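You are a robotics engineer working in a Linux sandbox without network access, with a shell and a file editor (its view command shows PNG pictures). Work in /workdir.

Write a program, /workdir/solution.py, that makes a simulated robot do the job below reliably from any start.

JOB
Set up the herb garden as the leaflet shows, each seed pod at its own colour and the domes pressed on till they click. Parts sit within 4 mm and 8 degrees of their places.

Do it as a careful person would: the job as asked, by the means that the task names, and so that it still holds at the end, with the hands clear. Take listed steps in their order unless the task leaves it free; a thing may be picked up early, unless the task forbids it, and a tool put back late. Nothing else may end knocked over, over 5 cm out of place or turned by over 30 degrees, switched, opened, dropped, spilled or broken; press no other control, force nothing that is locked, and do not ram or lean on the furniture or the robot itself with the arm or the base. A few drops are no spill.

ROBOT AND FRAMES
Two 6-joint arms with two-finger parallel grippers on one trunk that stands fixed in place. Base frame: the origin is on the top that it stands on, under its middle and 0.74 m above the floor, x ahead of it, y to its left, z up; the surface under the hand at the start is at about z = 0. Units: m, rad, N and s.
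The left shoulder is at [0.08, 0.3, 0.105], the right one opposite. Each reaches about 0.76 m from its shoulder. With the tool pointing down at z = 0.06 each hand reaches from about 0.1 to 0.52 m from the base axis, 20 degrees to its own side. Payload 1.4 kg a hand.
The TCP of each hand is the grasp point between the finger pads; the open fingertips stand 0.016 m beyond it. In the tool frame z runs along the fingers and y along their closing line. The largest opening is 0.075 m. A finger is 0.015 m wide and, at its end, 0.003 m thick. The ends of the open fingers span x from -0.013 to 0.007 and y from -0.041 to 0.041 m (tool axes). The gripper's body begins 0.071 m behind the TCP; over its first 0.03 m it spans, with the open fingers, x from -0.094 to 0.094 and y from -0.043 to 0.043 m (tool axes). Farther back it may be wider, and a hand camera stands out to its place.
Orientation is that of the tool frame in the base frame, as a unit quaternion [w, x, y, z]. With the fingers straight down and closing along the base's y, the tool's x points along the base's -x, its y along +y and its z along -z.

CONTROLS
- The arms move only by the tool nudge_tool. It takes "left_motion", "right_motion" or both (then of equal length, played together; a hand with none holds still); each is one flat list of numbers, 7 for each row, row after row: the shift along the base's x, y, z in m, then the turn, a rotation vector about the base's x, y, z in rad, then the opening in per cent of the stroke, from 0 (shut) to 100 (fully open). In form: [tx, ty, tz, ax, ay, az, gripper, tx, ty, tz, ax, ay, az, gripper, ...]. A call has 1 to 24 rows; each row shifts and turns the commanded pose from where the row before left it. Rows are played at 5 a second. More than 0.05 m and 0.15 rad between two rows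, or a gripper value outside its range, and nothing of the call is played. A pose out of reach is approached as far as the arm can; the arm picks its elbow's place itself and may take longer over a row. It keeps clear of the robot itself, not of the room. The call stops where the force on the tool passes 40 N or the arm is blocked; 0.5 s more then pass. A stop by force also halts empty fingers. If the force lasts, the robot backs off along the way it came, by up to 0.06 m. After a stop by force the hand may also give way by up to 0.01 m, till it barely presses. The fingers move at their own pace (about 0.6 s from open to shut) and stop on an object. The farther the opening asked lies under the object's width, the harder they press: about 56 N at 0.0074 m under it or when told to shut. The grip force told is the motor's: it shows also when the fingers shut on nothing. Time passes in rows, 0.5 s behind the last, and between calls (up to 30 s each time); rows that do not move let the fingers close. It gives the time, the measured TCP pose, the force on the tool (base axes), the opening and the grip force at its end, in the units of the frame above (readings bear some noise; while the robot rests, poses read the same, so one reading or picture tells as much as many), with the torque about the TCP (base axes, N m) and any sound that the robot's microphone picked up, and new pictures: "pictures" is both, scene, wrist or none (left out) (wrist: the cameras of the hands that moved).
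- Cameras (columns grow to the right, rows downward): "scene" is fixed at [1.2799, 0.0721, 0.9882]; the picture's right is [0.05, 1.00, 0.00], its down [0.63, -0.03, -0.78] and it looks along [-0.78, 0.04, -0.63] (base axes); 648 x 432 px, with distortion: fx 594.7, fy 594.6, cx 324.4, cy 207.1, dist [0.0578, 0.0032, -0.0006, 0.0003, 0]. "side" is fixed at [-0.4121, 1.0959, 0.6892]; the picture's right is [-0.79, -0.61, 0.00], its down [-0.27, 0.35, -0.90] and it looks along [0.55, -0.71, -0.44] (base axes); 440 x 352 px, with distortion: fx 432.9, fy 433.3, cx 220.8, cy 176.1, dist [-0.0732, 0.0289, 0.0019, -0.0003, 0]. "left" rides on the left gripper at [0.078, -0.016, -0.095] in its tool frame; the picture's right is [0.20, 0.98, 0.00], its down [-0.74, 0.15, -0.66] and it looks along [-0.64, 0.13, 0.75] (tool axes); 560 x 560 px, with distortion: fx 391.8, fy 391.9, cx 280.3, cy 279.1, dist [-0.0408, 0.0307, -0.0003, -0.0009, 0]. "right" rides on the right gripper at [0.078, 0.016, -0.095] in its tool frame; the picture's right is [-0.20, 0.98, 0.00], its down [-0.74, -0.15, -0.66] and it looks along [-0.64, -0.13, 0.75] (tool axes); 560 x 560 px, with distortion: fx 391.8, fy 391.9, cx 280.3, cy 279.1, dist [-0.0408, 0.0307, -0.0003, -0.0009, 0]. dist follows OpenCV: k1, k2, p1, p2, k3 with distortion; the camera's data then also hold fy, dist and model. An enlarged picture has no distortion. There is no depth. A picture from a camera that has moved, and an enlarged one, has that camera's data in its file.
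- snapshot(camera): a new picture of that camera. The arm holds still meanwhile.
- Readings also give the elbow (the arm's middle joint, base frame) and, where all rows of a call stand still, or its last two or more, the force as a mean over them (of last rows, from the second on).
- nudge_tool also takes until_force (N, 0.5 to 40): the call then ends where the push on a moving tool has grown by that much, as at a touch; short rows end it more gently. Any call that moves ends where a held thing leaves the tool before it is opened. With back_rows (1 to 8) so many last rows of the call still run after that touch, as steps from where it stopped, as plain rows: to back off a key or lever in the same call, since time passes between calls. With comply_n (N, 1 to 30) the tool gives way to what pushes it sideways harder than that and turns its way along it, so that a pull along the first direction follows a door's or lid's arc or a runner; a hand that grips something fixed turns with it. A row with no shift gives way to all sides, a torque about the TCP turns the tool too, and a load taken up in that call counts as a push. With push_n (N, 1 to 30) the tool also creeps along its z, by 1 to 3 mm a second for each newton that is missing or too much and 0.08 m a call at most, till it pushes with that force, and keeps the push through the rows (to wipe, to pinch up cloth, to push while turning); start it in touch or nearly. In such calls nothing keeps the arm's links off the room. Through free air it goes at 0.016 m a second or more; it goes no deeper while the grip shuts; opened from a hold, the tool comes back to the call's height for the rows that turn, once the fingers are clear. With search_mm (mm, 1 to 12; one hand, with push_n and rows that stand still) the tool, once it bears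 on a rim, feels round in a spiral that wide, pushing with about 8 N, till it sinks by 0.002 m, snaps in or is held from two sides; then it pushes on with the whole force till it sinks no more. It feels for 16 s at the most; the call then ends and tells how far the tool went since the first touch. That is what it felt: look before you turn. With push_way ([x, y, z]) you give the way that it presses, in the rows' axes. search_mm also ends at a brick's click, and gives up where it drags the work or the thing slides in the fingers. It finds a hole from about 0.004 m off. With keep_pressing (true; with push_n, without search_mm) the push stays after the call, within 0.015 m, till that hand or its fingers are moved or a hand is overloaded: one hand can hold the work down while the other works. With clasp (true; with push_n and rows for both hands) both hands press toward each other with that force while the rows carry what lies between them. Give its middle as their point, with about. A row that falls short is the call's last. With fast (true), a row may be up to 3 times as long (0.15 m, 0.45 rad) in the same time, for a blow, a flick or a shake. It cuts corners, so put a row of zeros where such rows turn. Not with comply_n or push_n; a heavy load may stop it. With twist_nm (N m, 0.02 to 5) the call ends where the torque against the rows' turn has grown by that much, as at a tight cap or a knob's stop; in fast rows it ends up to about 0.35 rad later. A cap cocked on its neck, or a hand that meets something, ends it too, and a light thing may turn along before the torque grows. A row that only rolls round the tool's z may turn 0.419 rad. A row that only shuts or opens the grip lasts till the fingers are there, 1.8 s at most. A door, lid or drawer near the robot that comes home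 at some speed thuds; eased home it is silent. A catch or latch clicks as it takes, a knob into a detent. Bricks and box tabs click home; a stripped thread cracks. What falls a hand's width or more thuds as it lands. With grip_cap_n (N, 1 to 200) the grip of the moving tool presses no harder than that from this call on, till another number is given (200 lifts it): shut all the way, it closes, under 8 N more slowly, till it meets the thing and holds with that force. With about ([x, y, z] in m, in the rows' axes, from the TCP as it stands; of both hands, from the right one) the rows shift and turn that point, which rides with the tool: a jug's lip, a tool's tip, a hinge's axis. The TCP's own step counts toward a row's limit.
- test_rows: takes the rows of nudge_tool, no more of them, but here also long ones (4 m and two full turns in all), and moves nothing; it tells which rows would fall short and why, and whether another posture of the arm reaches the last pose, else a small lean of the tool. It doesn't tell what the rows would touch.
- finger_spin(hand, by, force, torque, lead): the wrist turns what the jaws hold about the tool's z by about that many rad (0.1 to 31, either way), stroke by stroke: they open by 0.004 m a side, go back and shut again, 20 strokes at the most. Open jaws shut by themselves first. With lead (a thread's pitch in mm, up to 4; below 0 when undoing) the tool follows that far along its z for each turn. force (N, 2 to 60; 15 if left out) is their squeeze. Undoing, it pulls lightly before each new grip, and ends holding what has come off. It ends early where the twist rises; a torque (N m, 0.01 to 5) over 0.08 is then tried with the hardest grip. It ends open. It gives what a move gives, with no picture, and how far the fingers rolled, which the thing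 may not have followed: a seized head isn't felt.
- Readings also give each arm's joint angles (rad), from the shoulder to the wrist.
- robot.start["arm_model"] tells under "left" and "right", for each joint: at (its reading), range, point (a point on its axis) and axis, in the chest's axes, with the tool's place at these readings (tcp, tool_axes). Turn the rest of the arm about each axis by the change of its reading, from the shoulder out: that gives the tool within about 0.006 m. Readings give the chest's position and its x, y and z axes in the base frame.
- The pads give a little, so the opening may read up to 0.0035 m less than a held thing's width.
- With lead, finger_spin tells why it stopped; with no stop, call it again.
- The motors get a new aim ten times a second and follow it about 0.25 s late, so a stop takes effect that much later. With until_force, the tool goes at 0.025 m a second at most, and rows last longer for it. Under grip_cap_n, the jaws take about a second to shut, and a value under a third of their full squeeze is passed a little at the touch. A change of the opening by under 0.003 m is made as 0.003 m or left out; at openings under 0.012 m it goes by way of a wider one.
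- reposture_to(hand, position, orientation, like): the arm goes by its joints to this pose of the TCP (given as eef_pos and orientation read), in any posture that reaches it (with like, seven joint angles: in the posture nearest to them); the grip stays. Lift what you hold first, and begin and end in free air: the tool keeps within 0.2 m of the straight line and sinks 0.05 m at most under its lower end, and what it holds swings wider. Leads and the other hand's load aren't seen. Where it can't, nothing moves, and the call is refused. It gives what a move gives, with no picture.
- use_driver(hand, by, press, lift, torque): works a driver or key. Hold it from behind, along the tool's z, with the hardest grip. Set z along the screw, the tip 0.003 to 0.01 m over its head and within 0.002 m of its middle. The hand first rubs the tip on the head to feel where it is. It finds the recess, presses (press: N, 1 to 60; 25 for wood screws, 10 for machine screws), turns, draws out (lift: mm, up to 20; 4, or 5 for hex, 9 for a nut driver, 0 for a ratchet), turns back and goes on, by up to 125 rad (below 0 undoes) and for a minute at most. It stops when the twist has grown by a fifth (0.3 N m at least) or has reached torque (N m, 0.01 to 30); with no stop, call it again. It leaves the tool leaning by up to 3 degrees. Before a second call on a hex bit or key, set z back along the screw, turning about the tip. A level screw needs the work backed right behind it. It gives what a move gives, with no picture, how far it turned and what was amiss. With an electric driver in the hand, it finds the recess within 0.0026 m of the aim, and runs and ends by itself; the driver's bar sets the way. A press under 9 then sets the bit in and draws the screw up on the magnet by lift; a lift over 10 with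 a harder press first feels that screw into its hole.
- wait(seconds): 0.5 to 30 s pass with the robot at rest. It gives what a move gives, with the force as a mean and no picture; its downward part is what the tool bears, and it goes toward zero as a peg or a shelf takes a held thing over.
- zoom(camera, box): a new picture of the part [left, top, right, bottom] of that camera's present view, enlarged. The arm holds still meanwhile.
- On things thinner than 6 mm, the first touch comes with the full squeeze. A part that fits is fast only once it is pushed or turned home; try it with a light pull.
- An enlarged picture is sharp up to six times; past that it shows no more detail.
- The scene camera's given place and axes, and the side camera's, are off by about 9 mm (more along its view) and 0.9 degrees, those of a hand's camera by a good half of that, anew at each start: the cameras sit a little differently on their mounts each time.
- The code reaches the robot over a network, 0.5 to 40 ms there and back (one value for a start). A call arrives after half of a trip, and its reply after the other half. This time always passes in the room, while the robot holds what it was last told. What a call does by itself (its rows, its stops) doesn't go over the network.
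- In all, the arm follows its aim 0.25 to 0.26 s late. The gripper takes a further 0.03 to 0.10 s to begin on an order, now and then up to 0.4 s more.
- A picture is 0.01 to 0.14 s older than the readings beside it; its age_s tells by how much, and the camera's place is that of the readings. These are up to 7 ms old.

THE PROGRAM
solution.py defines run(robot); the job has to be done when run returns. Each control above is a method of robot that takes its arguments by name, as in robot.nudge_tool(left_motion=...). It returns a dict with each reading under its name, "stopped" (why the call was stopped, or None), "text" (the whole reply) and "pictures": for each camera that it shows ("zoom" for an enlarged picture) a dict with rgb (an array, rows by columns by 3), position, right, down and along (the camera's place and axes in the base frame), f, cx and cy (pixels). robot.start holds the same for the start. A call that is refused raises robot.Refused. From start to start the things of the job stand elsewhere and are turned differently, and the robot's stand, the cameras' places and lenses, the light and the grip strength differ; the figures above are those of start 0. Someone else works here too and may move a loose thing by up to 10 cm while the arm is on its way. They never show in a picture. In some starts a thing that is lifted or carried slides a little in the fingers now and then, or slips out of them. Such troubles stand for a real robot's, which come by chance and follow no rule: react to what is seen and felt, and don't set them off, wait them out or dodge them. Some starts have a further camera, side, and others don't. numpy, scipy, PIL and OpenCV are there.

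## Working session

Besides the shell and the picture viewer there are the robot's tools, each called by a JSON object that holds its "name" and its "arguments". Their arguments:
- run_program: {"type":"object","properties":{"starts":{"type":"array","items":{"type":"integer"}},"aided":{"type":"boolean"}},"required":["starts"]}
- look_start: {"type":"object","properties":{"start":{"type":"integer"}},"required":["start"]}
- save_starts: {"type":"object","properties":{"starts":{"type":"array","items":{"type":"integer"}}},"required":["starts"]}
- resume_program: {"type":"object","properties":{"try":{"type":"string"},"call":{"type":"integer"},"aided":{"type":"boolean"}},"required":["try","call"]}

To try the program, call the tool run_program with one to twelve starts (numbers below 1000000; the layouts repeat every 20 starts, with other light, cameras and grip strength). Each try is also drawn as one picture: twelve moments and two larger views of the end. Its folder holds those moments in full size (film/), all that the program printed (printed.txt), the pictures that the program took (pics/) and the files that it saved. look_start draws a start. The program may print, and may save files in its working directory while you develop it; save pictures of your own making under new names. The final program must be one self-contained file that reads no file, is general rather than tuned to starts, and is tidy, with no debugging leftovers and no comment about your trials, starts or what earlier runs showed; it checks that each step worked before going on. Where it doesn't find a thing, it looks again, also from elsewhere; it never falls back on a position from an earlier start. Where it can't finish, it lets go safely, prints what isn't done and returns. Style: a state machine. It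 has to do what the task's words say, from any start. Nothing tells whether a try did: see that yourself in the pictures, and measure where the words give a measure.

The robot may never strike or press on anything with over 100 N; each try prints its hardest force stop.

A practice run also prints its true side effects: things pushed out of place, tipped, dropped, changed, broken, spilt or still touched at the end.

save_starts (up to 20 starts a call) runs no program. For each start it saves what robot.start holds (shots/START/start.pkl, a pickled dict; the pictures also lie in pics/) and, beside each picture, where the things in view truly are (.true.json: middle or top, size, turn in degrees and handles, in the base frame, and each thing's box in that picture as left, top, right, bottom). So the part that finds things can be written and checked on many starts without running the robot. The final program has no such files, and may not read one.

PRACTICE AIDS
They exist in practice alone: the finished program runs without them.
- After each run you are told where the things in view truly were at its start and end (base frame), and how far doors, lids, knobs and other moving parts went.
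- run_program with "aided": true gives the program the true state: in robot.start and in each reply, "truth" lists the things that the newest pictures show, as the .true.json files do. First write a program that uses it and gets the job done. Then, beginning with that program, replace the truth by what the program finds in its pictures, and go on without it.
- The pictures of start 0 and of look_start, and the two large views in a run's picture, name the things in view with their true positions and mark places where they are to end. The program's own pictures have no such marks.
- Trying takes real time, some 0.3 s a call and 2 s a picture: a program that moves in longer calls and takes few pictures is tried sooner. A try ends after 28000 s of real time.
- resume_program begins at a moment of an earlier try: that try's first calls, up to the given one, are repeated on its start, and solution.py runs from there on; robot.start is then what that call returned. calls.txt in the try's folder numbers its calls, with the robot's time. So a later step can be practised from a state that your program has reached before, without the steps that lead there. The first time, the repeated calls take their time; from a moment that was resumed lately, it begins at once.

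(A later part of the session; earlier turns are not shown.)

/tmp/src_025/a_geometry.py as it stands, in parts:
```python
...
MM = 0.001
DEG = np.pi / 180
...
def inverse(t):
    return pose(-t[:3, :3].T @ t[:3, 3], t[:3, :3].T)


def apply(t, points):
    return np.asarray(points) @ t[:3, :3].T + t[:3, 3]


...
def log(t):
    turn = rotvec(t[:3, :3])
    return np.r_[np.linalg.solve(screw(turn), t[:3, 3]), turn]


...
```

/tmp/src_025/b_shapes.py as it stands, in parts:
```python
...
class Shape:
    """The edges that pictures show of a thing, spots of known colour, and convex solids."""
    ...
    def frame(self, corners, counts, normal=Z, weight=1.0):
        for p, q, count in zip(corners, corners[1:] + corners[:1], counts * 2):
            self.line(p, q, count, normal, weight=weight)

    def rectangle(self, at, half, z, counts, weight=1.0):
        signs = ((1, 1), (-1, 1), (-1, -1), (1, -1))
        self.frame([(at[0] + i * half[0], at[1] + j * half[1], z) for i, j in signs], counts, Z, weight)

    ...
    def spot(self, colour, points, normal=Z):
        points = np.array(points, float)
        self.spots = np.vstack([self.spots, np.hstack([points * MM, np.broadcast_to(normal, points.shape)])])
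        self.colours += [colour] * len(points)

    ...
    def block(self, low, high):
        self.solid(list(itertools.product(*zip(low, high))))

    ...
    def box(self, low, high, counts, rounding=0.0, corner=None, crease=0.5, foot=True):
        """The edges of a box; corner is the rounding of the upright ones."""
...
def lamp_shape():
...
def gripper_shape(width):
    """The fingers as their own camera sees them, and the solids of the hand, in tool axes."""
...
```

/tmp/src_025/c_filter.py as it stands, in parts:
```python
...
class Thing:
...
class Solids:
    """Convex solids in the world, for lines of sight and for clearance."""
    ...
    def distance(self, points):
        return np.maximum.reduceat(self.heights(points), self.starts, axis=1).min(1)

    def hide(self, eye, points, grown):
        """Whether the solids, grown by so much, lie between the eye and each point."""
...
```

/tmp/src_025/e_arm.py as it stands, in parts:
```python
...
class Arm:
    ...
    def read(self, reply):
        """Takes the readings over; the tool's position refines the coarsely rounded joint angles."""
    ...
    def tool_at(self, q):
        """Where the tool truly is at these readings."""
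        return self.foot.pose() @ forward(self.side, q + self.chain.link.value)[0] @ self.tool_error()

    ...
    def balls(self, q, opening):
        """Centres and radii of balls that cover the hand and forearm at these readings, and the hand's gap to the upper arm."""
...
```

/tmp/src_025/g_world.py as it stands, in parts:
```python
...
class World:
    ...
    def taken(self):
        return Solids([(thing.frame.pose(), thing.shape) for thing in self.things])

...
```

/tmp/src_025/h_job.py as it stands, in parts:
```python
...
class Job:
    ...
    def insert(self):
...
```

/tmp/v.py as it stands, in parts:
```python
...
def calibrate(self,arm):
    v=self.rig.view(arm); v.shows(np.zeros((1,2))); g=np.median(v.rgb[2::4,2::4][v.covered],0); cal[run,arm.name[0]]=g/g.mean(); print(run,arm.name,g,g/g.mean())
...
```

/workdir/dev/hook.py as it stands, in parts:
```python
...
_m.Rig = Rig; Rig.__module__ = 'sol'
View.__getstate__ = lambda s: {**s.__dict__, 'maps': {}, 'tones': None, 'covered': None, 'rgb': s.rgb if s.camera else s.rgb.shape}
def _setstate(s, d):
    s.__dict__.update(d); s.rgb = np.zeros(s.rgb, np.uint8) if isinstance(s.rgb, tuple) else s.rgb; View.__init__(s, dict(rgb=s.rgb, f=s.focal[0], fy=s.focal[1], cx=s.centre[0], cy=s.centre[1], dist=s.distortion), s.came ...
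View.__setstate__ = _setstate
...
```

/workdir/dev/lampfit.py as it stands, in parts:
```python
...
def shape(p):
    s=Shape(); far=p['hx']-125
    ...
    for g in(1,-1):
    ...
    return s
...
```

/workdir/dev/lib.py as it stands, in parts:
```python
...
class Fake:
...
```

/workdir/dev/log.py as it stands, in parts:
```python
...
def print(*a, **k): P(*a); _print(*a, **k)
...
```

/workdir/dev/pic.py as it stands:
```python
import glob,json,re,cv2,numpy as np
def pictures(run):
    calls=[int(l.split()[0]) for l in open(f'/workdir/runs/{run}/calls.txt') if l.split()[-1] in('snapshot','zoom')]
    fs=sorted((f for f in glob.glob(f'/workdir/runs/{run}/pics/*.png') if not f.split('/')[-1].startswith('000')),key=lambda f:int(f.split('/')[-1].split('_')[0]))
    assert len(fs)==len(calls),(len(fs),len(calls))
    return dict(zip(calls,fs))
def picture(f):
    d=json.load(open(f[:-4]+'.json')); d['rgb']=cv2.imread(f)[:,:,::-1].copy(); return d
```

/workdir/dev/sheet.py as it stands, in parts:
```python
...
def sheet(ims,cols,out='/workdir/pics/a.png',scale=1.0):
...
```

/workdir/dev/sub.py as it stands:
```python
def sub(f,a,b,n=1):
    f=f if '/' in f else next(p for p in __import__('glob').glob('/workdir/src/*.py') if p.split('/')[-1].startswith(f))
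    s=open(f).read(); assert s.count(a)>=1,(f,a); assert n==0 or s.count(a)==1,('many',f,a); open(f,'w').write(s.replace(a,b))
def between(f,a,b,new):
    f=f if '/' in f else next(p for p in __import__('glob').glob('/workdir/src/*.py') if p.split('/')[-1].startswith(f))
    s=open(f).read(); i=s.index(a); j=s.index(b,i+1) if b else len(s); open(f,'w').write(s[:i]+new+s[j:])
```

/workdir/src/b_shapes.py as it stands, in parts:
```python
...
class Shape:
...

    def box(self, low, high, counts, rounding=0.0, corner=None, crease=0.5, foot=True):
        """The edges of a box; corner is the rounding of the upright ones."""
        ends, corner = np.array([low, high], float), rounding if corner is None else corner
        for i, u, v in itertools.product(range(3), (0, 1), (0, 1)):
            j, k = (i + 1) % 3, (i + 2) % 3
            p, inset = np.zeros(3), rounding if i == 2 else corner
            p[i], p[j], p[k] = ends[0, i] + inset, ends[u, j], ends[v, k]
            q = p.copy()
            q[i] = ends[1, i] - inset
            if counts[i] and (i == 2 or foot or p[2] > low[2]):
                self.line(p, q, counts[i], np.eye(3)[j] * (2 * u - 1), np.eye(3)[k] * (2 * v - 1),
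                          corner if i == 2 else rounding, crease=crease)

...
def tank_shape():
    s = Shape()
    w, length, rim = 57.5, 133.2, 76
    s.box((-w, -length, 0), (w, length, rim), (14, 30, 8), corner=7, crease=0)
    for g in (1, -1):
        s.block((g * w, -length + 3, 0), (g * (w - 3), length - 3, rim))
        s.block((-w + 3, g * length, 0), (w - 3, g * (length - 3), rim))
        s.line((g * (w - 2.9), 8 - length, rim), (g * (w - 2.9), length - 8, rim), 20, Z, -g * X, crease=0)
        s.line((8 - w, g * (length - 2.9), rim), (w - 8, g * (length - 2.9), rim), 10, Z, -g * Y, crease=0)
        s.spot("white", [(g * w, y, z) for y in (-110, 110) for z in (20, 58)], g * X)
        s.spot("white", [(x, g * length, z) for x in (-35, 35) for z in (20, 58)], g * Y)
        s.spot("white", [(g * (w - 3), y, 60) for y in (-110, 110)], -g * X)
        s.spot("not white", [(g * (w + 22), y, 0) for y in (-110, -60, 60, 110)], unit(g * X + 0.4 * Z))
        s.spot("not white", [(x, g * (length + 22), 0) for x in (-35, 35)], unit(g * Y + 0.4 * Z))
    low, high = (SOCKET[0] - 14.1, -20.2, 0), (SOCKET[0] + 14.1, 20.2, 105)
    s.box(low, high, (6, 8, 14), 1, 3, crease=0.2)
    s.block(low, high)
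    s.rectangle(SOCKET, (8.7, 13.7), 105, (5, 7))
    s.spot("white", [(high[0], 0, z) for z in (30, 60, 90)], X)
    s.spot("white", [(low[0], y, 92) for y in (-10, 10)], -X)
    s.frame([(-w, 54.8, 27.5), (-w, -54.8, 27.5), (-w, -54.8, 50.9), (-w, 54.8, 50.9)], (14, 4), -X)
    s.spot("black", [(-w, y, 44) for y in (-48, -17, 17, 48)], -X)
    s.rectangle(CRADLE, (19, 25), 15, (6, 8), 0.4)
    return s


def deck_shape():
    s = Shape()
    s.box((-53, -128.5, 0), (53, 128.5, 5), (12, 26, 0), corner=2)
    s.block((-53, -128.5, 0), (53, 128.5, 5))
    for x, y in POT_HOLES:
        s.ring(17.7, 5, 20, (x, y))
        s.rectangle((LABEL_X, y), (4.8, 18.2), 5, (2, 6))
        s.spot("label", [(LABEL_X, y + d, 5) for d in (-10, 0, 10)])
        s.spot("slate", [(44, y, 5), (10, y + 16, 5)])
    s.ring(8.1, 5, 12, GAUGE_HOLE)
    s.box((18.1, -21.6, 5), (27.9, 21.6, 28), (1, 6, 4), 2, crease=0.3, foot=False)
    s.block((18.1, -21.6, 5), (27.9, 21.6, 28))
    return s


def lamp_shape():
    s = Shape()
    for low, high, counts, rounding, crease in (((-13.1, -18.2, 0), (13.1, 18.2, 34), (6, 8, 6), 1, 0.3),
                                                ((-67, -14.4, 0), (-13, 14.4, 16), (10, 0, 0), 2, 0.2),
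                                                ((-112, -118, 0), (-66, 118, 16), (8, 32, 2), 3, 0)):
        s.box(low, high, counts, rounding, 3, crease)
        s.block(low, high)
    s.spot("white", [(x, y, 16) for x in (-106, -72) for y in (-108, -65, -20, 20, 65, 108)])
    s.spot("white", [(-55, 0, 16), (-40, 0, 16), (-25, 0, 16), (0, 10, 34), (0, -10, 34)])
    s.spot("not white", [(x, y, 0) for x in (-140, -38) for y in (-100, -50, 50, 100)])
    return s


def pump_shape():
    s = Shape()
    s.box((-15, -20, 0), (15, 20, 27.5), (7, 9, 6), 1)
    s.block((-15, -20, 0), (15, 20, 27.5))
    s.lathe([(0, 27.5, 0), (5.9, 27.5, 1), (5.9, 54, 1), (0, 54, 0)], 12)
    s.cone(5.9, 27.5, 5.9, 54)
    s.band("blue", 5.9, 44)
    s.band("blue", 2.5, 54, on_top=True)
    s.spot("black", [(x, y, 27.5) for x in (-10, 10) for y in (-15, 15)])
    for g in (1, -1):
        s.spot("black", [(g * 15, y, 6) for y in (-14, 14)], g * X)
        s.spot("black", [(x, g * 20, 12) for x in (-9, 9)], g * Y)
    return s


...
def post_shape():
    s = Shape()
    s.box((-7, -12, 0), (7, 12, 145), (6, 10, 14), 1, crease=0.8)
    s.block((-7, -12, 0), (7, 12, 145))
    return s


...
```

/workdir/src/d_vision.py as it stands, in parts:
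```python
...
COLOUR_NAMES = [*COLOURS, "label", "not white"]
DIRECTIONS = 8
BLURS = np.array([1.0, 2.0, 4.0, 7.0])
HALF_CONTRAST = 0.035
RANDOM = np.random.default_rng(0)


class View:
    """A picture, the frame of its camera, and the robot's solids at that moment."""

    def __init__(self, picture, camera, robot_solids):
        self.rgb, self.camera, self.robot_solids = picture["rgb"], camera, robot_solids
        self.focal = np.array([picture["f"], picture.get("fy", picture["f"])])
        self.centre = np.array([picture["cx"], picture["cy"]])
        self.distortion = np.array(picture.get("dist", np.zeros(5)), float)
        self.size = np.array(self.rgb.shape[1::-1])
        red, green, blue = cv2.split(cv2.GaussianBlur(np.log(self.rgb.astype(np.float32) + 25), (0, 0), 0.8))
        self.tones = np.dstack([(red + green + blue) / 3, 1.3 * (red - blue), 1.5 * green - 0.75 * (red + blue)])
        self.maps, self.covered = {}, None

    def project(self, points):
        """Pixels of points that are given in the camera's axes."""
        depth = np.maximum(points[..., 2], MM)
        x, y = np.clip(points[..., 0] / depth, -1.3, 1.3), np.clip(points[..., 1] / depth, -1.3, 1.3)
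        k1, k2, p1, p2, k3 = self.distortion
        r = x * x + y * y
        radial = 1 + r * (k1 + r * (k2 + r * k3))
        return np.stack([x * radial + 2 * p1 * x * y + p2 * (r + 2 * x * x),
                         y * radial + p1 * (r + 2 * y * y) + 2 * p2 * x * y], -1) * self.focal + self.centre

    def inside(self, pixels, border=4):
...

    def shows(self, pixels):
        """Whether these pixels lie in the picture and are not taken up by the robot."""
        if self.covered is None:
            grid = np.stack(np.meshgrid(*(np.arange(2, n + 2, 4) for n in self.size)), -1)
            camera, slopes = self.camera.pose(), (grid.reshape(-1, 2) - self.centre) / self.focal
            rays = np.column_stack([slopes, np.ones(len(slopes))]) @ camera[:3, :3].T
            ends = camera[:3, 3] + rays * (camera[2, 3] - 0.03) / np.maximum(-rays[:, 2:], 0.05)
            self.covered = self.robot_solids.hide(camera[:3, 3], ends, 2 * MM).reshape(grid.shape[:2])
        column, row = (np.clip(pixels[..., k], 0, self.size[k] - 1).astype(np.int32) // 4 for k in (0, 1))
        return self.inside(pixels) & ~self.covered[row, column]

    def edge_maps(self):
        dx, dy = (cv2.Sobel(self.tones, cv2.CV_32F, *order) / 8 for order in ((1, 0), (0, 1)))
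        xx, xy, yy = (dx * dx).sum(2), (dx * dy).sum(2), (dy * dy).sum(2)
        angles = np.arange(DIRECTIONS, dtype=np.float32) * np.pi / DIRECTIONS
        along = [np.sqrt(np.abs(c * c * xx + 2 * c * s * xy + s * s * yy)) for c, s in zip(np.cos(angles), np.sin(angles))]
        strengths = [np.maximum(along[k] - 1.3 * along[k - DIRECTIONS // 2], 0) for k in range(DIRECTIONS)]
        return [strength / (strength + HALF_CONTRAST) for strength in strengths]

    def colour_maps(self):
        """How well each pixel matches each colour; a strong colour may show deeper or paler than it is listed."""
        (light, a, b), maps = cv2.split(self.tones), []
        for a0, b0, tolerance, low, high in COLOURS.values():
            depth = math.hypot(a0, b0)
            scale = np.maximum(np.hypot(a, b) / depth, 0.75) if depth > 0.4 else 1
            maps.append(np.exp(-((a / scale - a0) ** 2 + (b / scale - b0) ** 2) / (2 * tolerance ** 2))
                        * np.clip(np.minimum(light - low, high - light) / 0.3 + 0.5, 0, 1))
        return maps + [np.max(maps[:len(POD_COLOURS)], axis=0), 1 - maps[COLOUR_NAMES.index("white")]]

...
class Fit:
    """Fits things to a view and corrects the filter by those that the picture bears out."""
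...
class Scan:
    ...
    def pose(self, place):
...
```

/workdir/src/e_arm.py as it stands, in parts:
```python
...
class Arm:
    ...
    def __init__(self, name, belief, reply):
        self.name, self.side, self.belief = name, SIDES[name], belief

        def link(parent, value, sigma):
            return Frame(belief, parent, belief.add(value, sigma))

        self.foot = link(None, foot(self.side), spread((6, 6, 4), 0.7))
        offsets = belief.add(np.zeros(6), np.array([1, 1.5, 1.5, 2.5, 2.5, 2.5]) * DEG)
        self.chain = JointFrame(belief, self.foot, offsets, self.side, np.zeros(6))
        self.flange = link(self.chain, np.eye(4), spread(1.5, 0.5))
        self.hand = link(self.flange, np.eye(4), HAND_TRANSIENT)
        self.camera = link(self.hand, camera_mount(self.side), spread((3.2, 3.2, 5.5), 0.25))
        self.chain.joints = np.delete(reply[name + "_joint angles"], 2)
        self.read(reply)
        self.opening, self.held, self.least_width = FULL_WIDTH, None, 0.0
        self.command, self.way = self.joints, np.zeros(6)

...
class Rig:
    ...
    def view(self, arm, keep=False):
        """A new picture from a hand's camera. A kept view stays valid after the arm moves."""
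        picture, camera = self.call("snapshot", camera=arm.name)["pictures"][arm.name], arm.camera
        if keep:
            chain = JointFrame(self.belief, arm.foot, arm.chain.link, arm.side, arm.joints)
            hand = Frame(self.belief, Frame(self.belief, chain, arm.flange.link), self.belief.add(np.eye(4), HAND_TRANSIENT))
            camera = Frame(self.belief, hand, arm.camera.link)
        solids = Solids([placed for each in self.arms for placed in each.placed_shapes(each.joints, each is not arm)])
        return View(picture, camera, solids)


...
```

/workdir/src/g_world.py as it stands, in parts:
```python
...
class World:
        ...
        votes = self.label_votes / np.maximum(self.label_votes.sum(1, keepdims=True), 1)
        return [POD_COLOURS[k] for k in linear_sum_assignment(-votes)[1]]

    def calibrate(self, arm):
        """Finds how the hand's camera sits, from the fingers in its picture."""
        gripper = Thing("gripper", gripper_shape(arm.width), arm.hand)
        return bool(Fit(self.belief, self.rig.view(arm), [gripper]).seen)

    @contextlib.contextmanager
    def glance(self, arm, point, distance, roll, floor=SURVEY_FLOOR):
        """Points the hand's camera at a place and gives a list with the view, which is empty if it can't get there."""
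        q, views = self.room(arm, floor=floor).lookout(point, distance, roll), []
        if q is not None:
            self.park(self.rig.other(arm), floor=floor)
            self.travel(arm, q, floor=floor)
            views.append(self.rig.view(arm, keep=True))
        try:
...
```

```bash
cd /workdir && cat > /tmp/ed.py <<'EOF'
exec(open('/workdir/dev/sub.py').read())
# white balance
sub('d','''RANDOM = np.random.default_rng(0)

''','''RANDOM = np.random.default_rng(0)


def tones_of(rgb):
    """Log brightness, red against blue, and green against both."""
    red, green, blue = cv2.split(cv2.GaussianBlur(np.log(rgb.astype(np.float32) + 25), (0, 0), 0.8))
    return np.dstack([(red + green + blue) / 3, 1.3 * (red - blue), 1.5 * green - 0.75 * (red + blue)])

''')
sub('d','''    """A picture, the frame of its camera, and the robot's solids at that moment."""

    def __init__(self, picture, camera, robot_solids):
        self.rgb, self.camera, self.robot_solids = picture["rgb"], camera, robot_solids
''','''    """A picture, the frame of its camera, the gains that undo its colour cast, and the robot's solids at that moment."""

    def __init__(self, picture, camera, balance, robot_solids):
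        self.rgb, self.camera, self.balance, self.robot_solids = picture["rgb"], camera, balance, robot_solids
''')
between('d','        red, green, blue = cv2.split(cv2.GaussianBlur(np.log(self.rgb','\n    def project','''        self.tones, self.maps = tones_of(self.rgb), {}
''')
between('d','    def shows(self, pixels):','    def edge_maps','''    @functools.cached_property
    def covered(self):
        """Which of every fourth pixel the robot takes up."""
        grid = np.stack(np.meshgrid(*(np.arange(2, n, 4) for n in self.size)), -1)
        camera, slopes = self.camera.pose(), (grid.reshape(-1, 2) - self.centre) / self.focal
        rays = np.column_stack([slopes, np.ones(len(slopes))]) @ camera[:3, :3].T
        ends = camera[:3, 3] + rays * (camera[2, 3] - 0.03) / np.maximum(-rays[:, 2:], 0.05)
        return self.robot_solids.hide(camera[:3, 3], ends, 2 * MM).reshape(grid.shape[:2])

    def shows(self, pixels):
        """Whether these pixels lie in the picture and are not taken up by the robot."""
        column, row = (np.clip(pixels[..., k], 0, self.size[k] - 3).astype(np.int32) // 4 for k in (0, 1))
        return self.inside(pixels) & ~self.covered[row, column]

''')
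sub('d','''        (light, a, b), maps = cv2.split(self.tones), []
''','''        (light, a, b), maps = cv2.split(tones_of(np.minimum(self.rgb * self.balance, 255 * self.balance.min()))), []
''')
sub('d','DIRECTIONS = 8\n','GRIPPER_GREY = np.array([1.03, 1.01, 0.95])\nDIRECTIONS = 8\n')
sub('e','''        self.chain.joints = np.delete(reply[name + "_joint angles"], 2)
''','''        self.balance = np.ones(3)
        self.chain.joints = np.delete(reply[name + "_joint angles"], 2)
''')
sub('e','return View(picture, camera, solids)','return View(picture, camera, arm.balance, solids)')
between('g','    def calibrate(self, arm):','    @contextlib','''    def calibrate(self, arm):
        """Finds from the fingers in its picture how the hand's camera sits and what colour cast it has."""
        view = self.rig.view(arm)
        Fit(self.belief, view, [Thing("gripper", gripper_shape(arm.width), arm.hand)])
        grey = np.median(view.rgb[2::4, 2::4][view.covered], axis=0) + 1
        arm.balance = GRIPPER_GREY * grey.mean() / grey

''')
# shapes
sub('b','''    def box(self, low, high, counts, rounding=0.0, corner=None, crease=0.5, foot=True):
        """The edges of a box; corner is the rounding of the upright ones."""
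        ends, corner = np.array([low, high], float), rounding if corner is None else corner
''','''    def box(self, low, high, counts, rounding=0.0, corner=None, crease=0.5, foot=True, hollow=False):
        """A box with its edges; corner is the rounding of the upright ones."""
        ends, corner = np.array([low, high], float), rounding if corner is None else corner
        if not hollow:
            self.block(*(ends + 0.3 * np.array([[1], [-1]]) * [max(rounding, corner), max(rounding, corner), rounding]))
''')
sub('b','corner=7, crease=0)','corner=7, crease=0, hollow=True)')
sub('b','''    s.box(low, high, (6, 8, 14), 1, 3, crease=0.2)
    s.block(low, high)
''','''    s.box(low, high, (6, 8, 14), 1, 3, crease=0.2)
''')
sub('b','    s.block((-53, -128.5, 0), (53, 128.5, 5))\n','')
sub('b','    s.block((18.1, -21.6, 5), (27.9, 21.6, 28))\n','')
sub('b','    s.block((-15, -20, 0), (15, 20, 27.5))\n','')
sub('b','    s.block((-7, -12, 0), (7, 12, 145))\n','')
between('b','def lamp_shape','def pump_shape','''def lamp_shape():
    s = Shape()
    s.box((-13.1, -18.2, 0), (13.1, 18.2, 34), (6, 8, 6), 0.5, 3, crease=0.3)
    s.box((-64, -14.2, 0), (-13, 14.2, 16.5), (10, 0, 0), 2.7, crease=0.2)
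    s.box((-111.9, -118, 0), (-63.6, 118, 18.2), (8, 32, 2), 4.5, 3, crease=0)
    for side, k in itertools.product((1, -1), range(8)):
        s.rectangle((-87.65, 1 + side * (32.1 + 8 * k)), (12.65, 1), 18.2, (2, 1), 0.5)
    s.spot("white", [(x, y, 18.2) for x in (-105, -70) for y in (-108, -65, -20, 20, 65, 108)])
    s.spot("white", [(-55, 0, 16.5), (-40, 0, 16.5), (-25, 0, 16.5), (0, 10, 34), (0, -10, 34)])
    s.spot("not white", [(x, y, 0) for x in (-140, -38) for y in (-100, -50, 50, 100)])
    return s


''')
EOF
python /tmp/ed.py; sed -i "s/s.camera, s.robot_solids)/s.camera, getattr(s, 'balance', np.ones(3)), s.robot_solids)/; s/, 'covered': None//" dev/hook.py; cat dev/lampfit.py | head -60; grep -n "" runs/025_start16/log.txt | sed -n '/n=30[0-9] /,/n=34[0-9] /p' | cut -c1-170 | head -50; ls runs/025_start16/*.pkl | head -30
```

```text
exec(open('/workdir/dev/lib.py').read())
from pic import *
data=pickle.load(open('/tmp/lamp.pkl','rb'))
keep={'025_start16':(865,867,872,898,903,905,914,927),'025_start9':(763,768,781,792,797,802,811),'025_start15':(904,908,923,937,943,948,951,962,974,978,983)}
data=[d for d in data if d['n'] in keep[d['run']]]
par=dict(hx=13.1,hy=18.2,hr=1.,hc=3.,aw=14.4,a0=0.,a1=16.,ar=2.,bx=-64.,b0=0.,b1=18.,br=3.5,bc=3.,s0=-100.4,s1=-75.,so=1.1,sy=32.3,sp=8.1,sw=1.1,sz=0.)
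def shape(p):
    s=Shape(); far=p['hx']-125
    for low,high,counts,r,c,cr in (((-p['hx'],-p['hy'],0),(p['hx'],p['hy'],34),(8,10,8),p['hr'],p['hc'],.3),((-64,-p['aw'],p['a0']),(-13,p['aw'],p['a1']),(14,0,0),p['ar'],0.,.0),((far,-118,p['b0']),(p['bx'],118,p['b1']),(8,40,2),p['br'],p['bc'],0)):
        s.box(low,high,counts,r,c,cr); s.block(np.add(low,.3*max(r,c)),np.subtract(high,.3*max(r,c)))
    for g in(1,-1):
        for k in range(8): s.rectangle(((p['s0']+p['s1'])/2,p['so']+g*(p['sy']+k*p['sp'])),((p['s1']-p['s0'])/2,p['sw']),p['b1']+p['sz'],(3,1))
    return s
NS=12; names=[k for k in par if k not in('sz','bc','hc')]
for d in data:
    d['v']=View(picture(d['f']),None,None); d['hand']=Solids([(inverse(d['cam']),gripper_shape(d['width'] or .0288))])
def proj(s,d,rel,idx):
    pts,tan,w=s.outline(inverse(rel)[:3,3]); return d['v'].project(apply(rel,pts[idx]))
for it,reach in enumerate((12,10,9,8,7,6,5,4,3,3,2.5,2.5)+eval(sys.argv[1])):
    s=shape(par); ds=[shape({**par,k:par[k]+.05}) for k in names]
    n=len(names); H=np.eye(n)*.3; g=np.zeros(n); blocks=[]; rms=[]
    for d in data:
        v,rel=d['v'],d['rel']; eye=inverse(rel)[:3,3]; pts,tan,w=s.outline(eye); seen=apply(rel,pts)
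        ok=(w>0)&(seen[:,2]>.03)&v.inside(v.project(seen))&~Solids([(np.eye(4),s)]).hide(eye,pts,-.7*MM)&~d['hand'].hide(np.zeros(3),seen,1.5*MM)
        idx=np.flatnonzero(ok); px=v.project(seen[idx]); t=unit(v.project(apply(rel,pts[idx]+1e-4*tan[idx]))-px); nr=t[:,::-1]*[1,-1]
        stripe=idx>=len(s.edges)-128
        off,cl=v.nearest_edges(px,nr,reach)
        if it<NS: cl=cl*~stripe
        if it==NS: cl=cl*~(stripe&(np.abs(tan[idx,0])>.5))
        W=w[idx]*cl/(1+(off/(reach/2.5))**2)
        Jp=np.column_stack([((proj(s,d,rel@exp(np.eye(6)[k]*1e-5),idx)-px)*nr).sum(1)/1e-5 for k in range(6)])
        Js=np.column_stack([((proj(x,d,rel,idx)-px)*nr).sum(1)/.05 for x in ds])
        A=(Jp.T*W)@Jp+np.diag(1/spread(3,2)**2); B=(Jp.T*W)@Js; b=(Jp.T*W)@off; Ai=np.linalg.inv(A)
        H+=(Js.T*W)@Js-B.T@Ai@B; g+=(Js.T*W)@off-B.T@Ai@b; blocks.append((Ai,B,b)); rms.append((np.abs(off[cl>.2])<1).mean()); d['dr']=(px,nr,off,cl)
    if it<=NS+1:
        for k in ('b1','b0','br'): H[names.index(k),names.index(k)]+=1e4
    x=np.linalg.solve(H,g)
    for k,dx in zip(names,x): par[k]+=dx
    for d,(Ai,B,b) in zip(data,blocks): d['rel']=d['rel']@exp(Ai@(b-B@x))
    print(it,np.mean(rms).round(2),{k:round(float(v),1) for k,v in par.items()}) if it%3==2 else None
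print(np.round(rms,2)*100); print(dict(zip(names,np.sqrt(np.diag(np.linalg.inv(H))).round(2).tolist())))
ims=[]
for d in (data[0],data[4],data[6],data[7]):
    im=cv2.resize(d['v'].rgb,None,fx=1.25,fy=1.25,interpolation=cv2.INTER_CUBIC)
    for u,o in zip(d['dr'][0],d['dr'][2]): cv2.circle(im,tuple((((u+.5)*1.25-.5)*16).round().astype(int)),16,(0,255,0) if abs(o)<1 else (255,0,0),-1,cv2.LINE_AA,4)
    ims.append(im[::-1,::-1][150:])
sheet(ims,2,scale=1)

ims=[]
for d in (data[0],data[4],data[6],data[7]):
    v=d['v']; ys,xs=np.meshgrid(np.arange(-130,130,.2),np.arange(-110,-65,.2))
    px=v.project(apply(d['rel'],np.stack([xs,ys,0*xs+par['b1']],-1)*MM))
    im=cv2.remap(v.rgb,px.astype(np.float32),None,cv2.INTER_CUBIC)
    for y in range(-120,121,10): cv2.putText(im,str(y),(int((y+130)*5)-10,12),0,.4,(255,0,0)); cv2.line(im,(int((y+130)*5),14),(int((y+130)*5),50),(255,0,0))
    for x in range(-105,-65,5): cv2.putText(im,str(x),(600,int((x+110)*5)+4),0,.4,(255,0,0)); cv2.line(im,(500,int((x+110)*5)),(590,int((x+110)*5)),(255,0,0))
    ims.append(im)
cv2.imwrite('/workdir/pics/b.png',np.vstack(ims)[:,:,::-1])
212:CARRY n=301 t=503 pot
213:#302 !! stopped in row 9 (right hand): the held thing left the tool; the commanded pose is now the measured one F [-3 0 -1] w 26.2 g 0 z 225.5
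214:RECOVER n=303 t=507 pot !! Slipped []
215:FIND n=304 t=509 pot
216:@306 green:89/8 purple:87/8 yellow:85/8 pink:93/8 pot:49/3 pot:41/2 tank:64/5 deck:65/5 lamp:70/1 dome:82/6 dome:75/6 dome:84/6 post:84/8
217:adopt pot scan [ 399. -212. 25. 45. 64. -60.]
218:@309 pot:58/5 hand [-96.7 -15.8 216.3 11.2 60.5 29.9]
219:CHOOSE n=309 t=524
220:plan right cost 4.8 tilt 45 az -42>55 (0, 0, 48.5) from [ 398. -212. 26.]
221:REACH n=309 t=524 pot
222:@312 pot:70/7 hand [-6.1 -9.6 48.1 0.6 -0.1 -0.4]
223:settle [10.1 9.5 9.2 9.6]
224:@317 pot:71/7 hand [-6. -9.3 47.9 1. -0.1 0. ]
225:settle [9.4 8.1 7.6 5.1]
226:@322 pot:57/7 hand [-9.4 -9.7 49. -0.2 7.6 -0.3]
227:#323 !! stopped in row 5 (right hand): the force on the tool passed its limit at 50 N (the readings are from after the stop); the commanded pose is now the measured o
228:settle []
229:RECOVER n=323 t=548 pot !! Blocked []
230:#324 !! right hand out of reach, approached as far as the arm can: row 2 (row 2: joint 4 at its end (1 is at the shoulder); short by 0.01 m and 0.07 rad) F [ 1 -1 2] 
231:FIND n=324 t=549 pot
232:#325 !! right hand out of reach, approached as far as the arm can: row 1 (row 1: joint 4 at its end (1 is at the shoulder); short by 0.008 m and 0.035 rad) F [0 0 1] 
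233:@326 yellow:86/4 pot:33/7 post:75/7
234:CHOOSE n=326 t=550
235:plan right cost 6.0 tilt 40 az -47>55 (0, 0, 48.5) from [ 394. -213. 25.]
236:REACH n=326 t=550 pot
237:@328 pot:72/7 hand [12.5 7.6 34.6 -0.7 -9.4 0.7]
238:settle [2.4 1.7]
239:@331 pot:64/7 hand [ 1.7 0.4 40.8 -0.1 0.4 -0.2]
240:@333 pot:62/7 hand [-0. 0. 0.2 -0.4 -0.2 -0.1]
241:GRASP n=333 t=559 pot
242:#335 grip_c=7 F [-2 1 0] w 40.5 g 8 z 53.6
243:@336 pot:60/8 hand [ 0.1 -0.3 0.5 -0.5 0.5 0. ]
244:@338 pot:59/8 hand [ 0. -0.3 0.7 -0.4 0.6 0. ]
245:CARRY n=338 t=564 pot
246:ALIGN n=342 t=577 pot
runs/025_start16/j0032_CHOOSE.pkl
runs/025_start16/j0072_CHOOSE.pkl
runs/025_start16/j0103_CHOOSE.pkl
runs/025_start16/j0159_CHOOSE.pkl
runs/025_start16/j0185_CHOOSE.pkl
runs/025_start16/j0221_CHOOSE.pkl
runs/025_start16/j0258_CHOOSE.pkl
runs/025_start16/j0287_CHOOSE.pkl
runs/025_start16/j0309_CHOOSE.pkl
runs/025_start16/j0326_CHOOSE.pkl
runs/025_start16/j0364_CHOOSE.pkl
runs/025_start16/j0403_CHOOSE.pkl
runs/025_start16/j0433_CHOOSE.pkl
runs/025_start16/j0468_CHOOSE.pkl
runs/025_start16/j0496_CHOOSE.pkl
runs/025_start16/j0528_CHOOSE.pkl
runs/025_start16/j0578_CHOOSE.pkl
runs/025_start16/j0629_CHOOSE.pkl
runs/025_start16/j0695_CHOOSE.pkl
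runs/025_start16/j0731_CHOOSE.pkl
runs/025_start16/j0786_CHOOSE.pkl
runs/025_start16/j0824_CHOOSE.pkl
runs/025_start16/j0861_CHOOSE.pkl
runs/025_start16/j0898_CHOOSE.pkl
runs/025_start16/j0927_CHOOSE.pkl
```

```bash
cd /workdir && cat > /tmp/v.py <<'EOF'
exec(open('/workdir/dev/lib.py').read())
job,state,n=pickle.load(open('runs/025_start16/j0309_CHOOSE.pkl','rb'))
w=job.world; arm=w.rig.arms[1]
post=next(t for t in w.things if t.kind=='post')
for l in open('runs/025_start16/mot.txt'):
    m=json.loads(l)
    if 310<=m['n']<=331:
        q=np.array(m['q']); T=arm.tool_at(q)
        c,r,gap=arm.balls(q,.056)
        d=Solids([(post.frame.pose(),post.shape)]).distance(c)-r
        d2=w.taken().distance(c)-r
        print(m['n'],m['by'],np.array(m['F']),'tcp',T[:3,3]*1e3,'q',q/DEG,'posttop',apply(inverse(T)@post.frame.pose(),[0,0,.145])*1e3,'d',d.min().round(4)*1e3,apply(inverse(T),c[d.argmin()])*1e3,'all',d2.min().round(4)*1e3,apply(inverse(T),c[d2.argmin()])*1e3,'gap',round(gap*1e3),'lowest',(c[:,2]-r).min().round(3))
EOF
python /tmp/v.py | cut -c1-260; cat > /tmp/v2.py <<'EOF'
import sys; sys.path.insert(0,'/workdir/dev')
from sheet import sheet
import cv2
ims=[cv2.imread(f'/workdir/start0/pics/000_{k}.png')[:,:,::-1] for k in ('scene','side')]
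a=cv2.resize(ims[0][60:260,120:540],None,fx=3,fy=3,interpolation=cv2.INTER_CUBIC)
b=cv2.resize(ims[1][60:260,10:430],None,fx=3,fy=3,interpolation=cv2.INTER_CUBIC)
sheet([a,b],1)
EOF
python /tmp/v2.py
```

```text
310 play follow [-4.4  3.4 -2.1] tcp [ 386.9 -301.4  174.6] q [-21.8  23.7  81.4  83.7  41.8  20.4] posttop [-22.9  55.   77.5] d 33.2 [-5.5 29.7 12.5] all 33.2 [-5.5 29.7 12.5] gap 101 lowest 0.143
311 play follow [ 4.3 -4.4  8.6] tcp [ 413.2 -297.8   93.2] q [-19.   38.2  78.8  79.4  45.1  25.6] posttop [37.3 84.8  7.7] d 22.3 [ 4.  29.7 14.7] all 22.3 [ 4.  29.7 14.7] gap 116 lowest 0.061
313 play follow [ 5.1 -4.4  8.3] tcp [ 412.3 -297.9   92.3] q [-19.1  37.2  80.3  77.7  45.   25.1] posttop [35.3 86.7  7.5] d 22.2 [ 4.  29.7 14.7] all 22.2 [ 4.  29.7 14.7] gap 118 lowest 0.061
314 play follow [-1.3 -0.6 12.1] tcp [ 411.9 -298.    91.6] q [-19.1  37.3  80.4  77.7  44.9  24.8] posttop [35.2 87.5  7.3] d 22.3 [ 4.  29.7 14.7] all 22.3 [ 4.  29.7 14.7] gap 118 lowest 0.06
315 play follow [ 2.9 -1.8 16.9] tcp [ 412.3 -298.4   91.5] q [-19.2  37.4  80.3  77.7  44.9  24.9] posttop [36.1 87.4  7.5] d 22.8 [ 4.  29.7 14.7] all 22.8 [ 4.  29.7 14.7] gap 118 lowest 0.06
316 play follow [ 0.5 -2.7 18.6] tcp [ 412.7 -298.7   92.2] q [-19.2  38.2  79.1  79.1  44.9  25.1] posttop [37.5 86.2  8. ] d 23.099999999999998 [ 4.  29.7 14.7] all 23.099999999999998 [ 4.  29.7 14.7] gap 116 lowest 0.06
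318 play follow [ 1.5 -3.1 23.6] tcp [ 411.6 -298.4   90.8] q [-19.2  38.   79.7  78.7  45.   25. ] posttop [37.1 87.7  6.9] d 22.8 [ 4.  29.7 14.7] all 22.8 [ 4.  29.7 14.7] gap 116 lowest 0.058
319 play follow [ 0.5 -1.5 25.2] tcp [ 410.4 -298.6   89.4] q [-19.2  37.9  80.1  78.5  45.2  24.8] posttop [37.  89.6  5.8] d 23.0 [ 4.  29.7 14.7] all 23.0 [ 4.  29.7 14.7] gap 116 lowest 0.057
320 play follow [ 0.4 -2.5 28.2] tcp [ 411.1 -298.7   88.8] q [-19.2  38.5  79.4  79.1  45.3  25.2] posttop [39.  88.9  5.1] d 23.099999999999998 [ 4.  29.7 14.7] all 23.099999999999998 [ 4.  29.7 14.7] gap 116 lowest 0.057
321 play follow [ 0.5 -1.  30. ] tcp [ 411.  -298.9   85.5] q [-19.2  38.8  79.7  78.7  45.4  25.2] posttop [41.  90.5  2.8] d 23.3 [ 4.  29.7 14.7] all 23.3 [ 4.  29.7 14.7] gap 117 lowest 0.053
323 play follow [ 3.  -1.3  1.2] tcp [ 411.2 -300.2  103.7] q [-20.5  44.4  72.   91.   41.1  23.6] posttop [38.8 77.4 23.4] d 26.1 [ 4.  29.7 14.7] all 26.1 [ 4.  29.7 14.7] gap 97 lowest 0.057
324 play follow [ 0.8 -0.6  2.2] tcp [ 413.7 -301.6  100.8] q [-20.5  44.4  72.   89.7  41.3  23.5] posttop [41.7 77.8 22.3] d 27.3 [ 4.  29.7 14.7] all 27.3 [ 4.  29.7 14.7] gap 98 lowest 0.056
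325 play follow [ 0.3 -0.1  1. ] tcp [ 413.7 -301.6  100.8] q [-20.5  44.4  72.   89.7  41.3  23.5] posttop [41.7 77.8 22.4] d 27.400000000000002 [ 4.  29.7 14.7] all 27.400000000000002 [ 4.  29.7 14.7] gap 98 lowest 0.056
327 play follow [ 4.9 -3.4 -1.1] tcp [ 408.9 -302.7   71.1] q [-19.2  34.4  86.9  69.4  48.7  28.5] posttop [ 46.7 101.6 -10.4] d 27.3 [ 4.  29.7 14.7] all 25.9 [ 4.  29.7 14.7] gap 136 lowest 0.043
329 play follow [ 0.2 -0.1  3.1] tcp [ 400.5 -292.5   85.3] q [-17.3  22.3  98.3  58.6  53.   37.9] posttop [28.7 96.4 -8.8] d 21.7 [ 4.  29.7 14.7] all 21.0 [ 4.  29.7 14.7] gap 161 lowest 0.057
330 play follow [-0.4 -1.2  2.5] tcp [ 402.7 -292.5   86.2] q [-17.1  22.   98.2  58.1  53.6  38.7] posttop [29.8 94.3 -9.1] d 19.3 [ 4.  29.7 14.7] all 19.3 [ 4.  29.7 14.7] gap 163 lowest 0.058
```

View /workdir/pics/a.png

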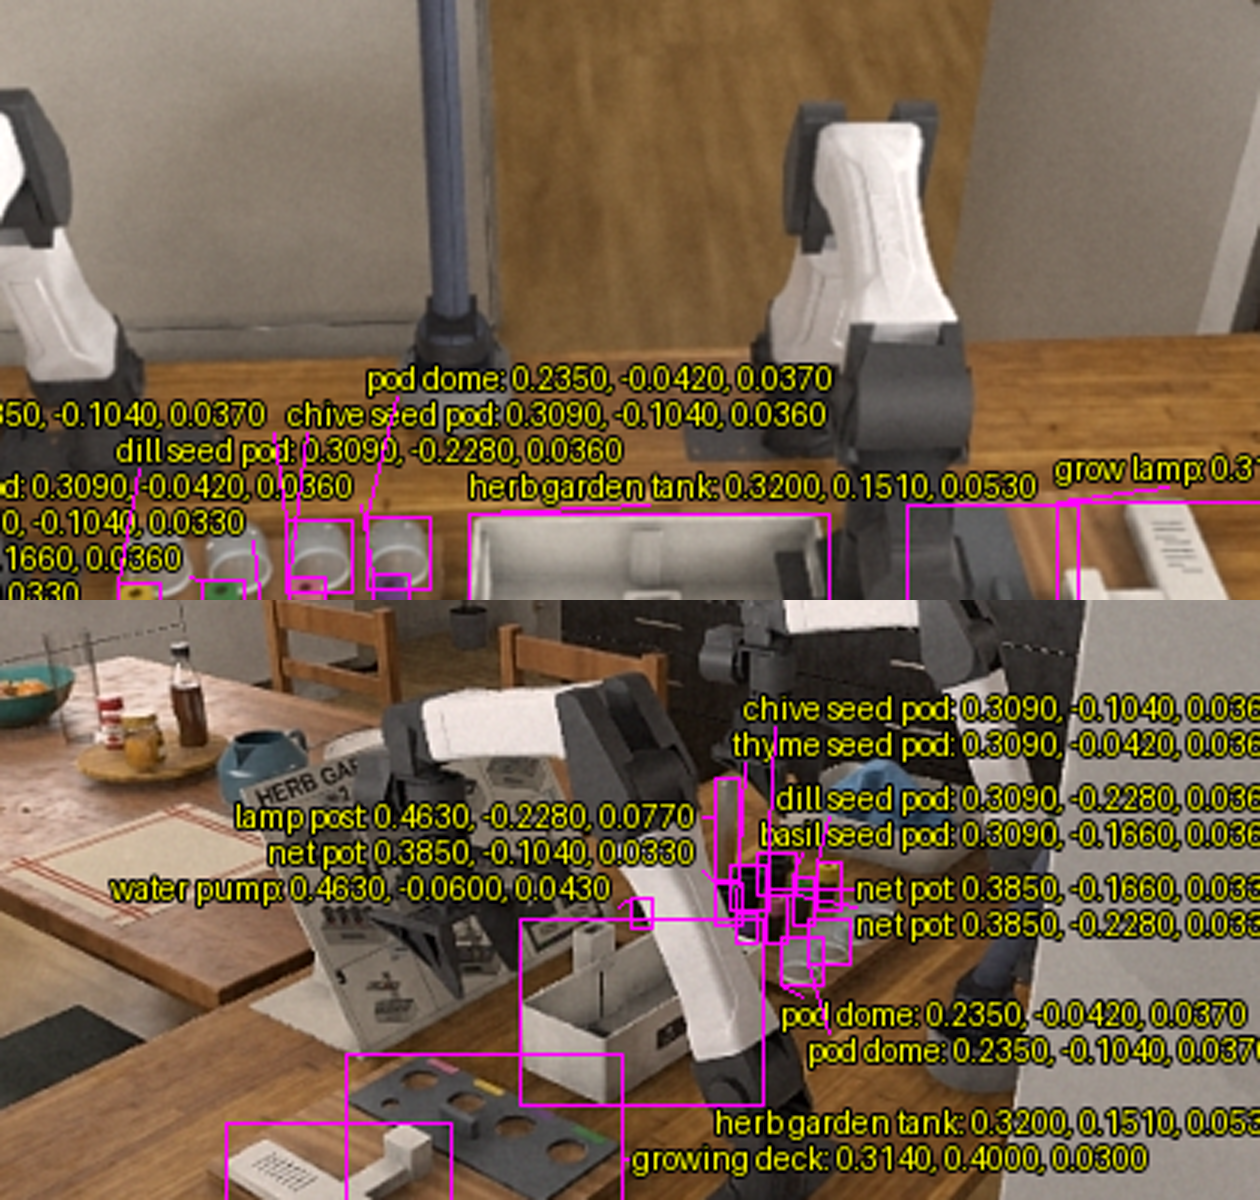

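```bash
cd /workdir && cat > /tmp/v2.py <<'EOF'
import sys,pickle; sys.path.insert(0,'/workdir/dev')
from sheet import sheet
import cv2
ims=[]
for s in (16,1,3,6,8,11,13,17,19):
    im=pickle.load(open(f'/workdir/shots/{s}/start.pkl','rb'))['pictures']['scene']['rgb'][80:400].copy(); cv2.putText(im,str(s),(5,20),0,.7,(255,255,0),2); ims.append(im)
sheet(ims,3,scale=0.8)
EOF
python /tmp/v2.py; python - <<'EOF'
import json,glob
f=glob.glob('/workdir/shots/16/pics/*scene*.true.json')[0]
d=json.load(open(f))
print(str(d)[:1500])
EOF
```

```text
{'time_s': 0.0, 'things': [{'name': 'herb garden tank', 'centre': [0.346, 0.17, 0.053], 'size': [0.266, 0.143, 0.105], 'yaw': -93.0, 'tilt': 0, 'foot_top_z': [0.0, 0.105], 'box': [247, 210, 393, 322]}, {'name': 'water pump', 'centre': [0.463, -0.06, 0.043], 'size': [0.04, 0.03, 0.054], 'yaw': -90.0, 'tilt': 0, 'foot_top_z': [0.016, 0.07], 'box': [163, 260, 194, 293]}, {'name': 'growing deck', 'centre': [0.337, 0.384, 0.03], 'size': [0.257, 0.106, 0.028], 'yaw': 1.0, 'tilt': 0, 'foot_top_z': [0.016, 0.044], 'box': [389, 251, 482, 381]}, {'name': 'water gauge', 'centre': [0.463, -0.15, 0.039], 'size': [0.025, 0.025, 0.069], 'yaw': -90.0, 'tilt': 0, 'foot_top_z': [0.004, 0.073], 'box': [124, 244, 143, 273]}, {'name': 'net pot', 'centre': [0.385, -0.042, 0.033], 'size': [0.048, 0.046, 0.058], 'yaw': -90.0, 'tilt': 0, 'foot_top_z': [0.004, 0.062], 'box': [197, 233, 222, 264]}, {'name': 'basil seed pod', 'centre': [0.309, -0.166, 0.036], 'size': [0.024, 0.023, 0.064], 'yaw': -90.0, 'tilt': 0, 'foot_top_z': [0.004, 0.068], 'box': [168, 193, 183, 220]}, {'name': 'net pot', 'centre': [0.385, -0.104, 0.033], 'size': [0.048, 0.046, 0.058], 'yaw': -90.0, 'tilt': 0, 'foot_top_z': [0.004, 0.062], 'box': [168, 225, 194, 254]}, {'name': 'thyme seed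 pod', 'centre': [0.309, -0.042, 0.036], 'size': [0.024, 0.023, 0.064], 'yaw': -90.0, 'tilt': 0, 'foot_top_z': [0.004, 0.068], 'box': [222, 209, 237, 237]}, {'name': 'net pot', 'centre': [0.385, -0.166, 0.033], 'size': [0.048, 0.046, 0.058], 'yaw':
```

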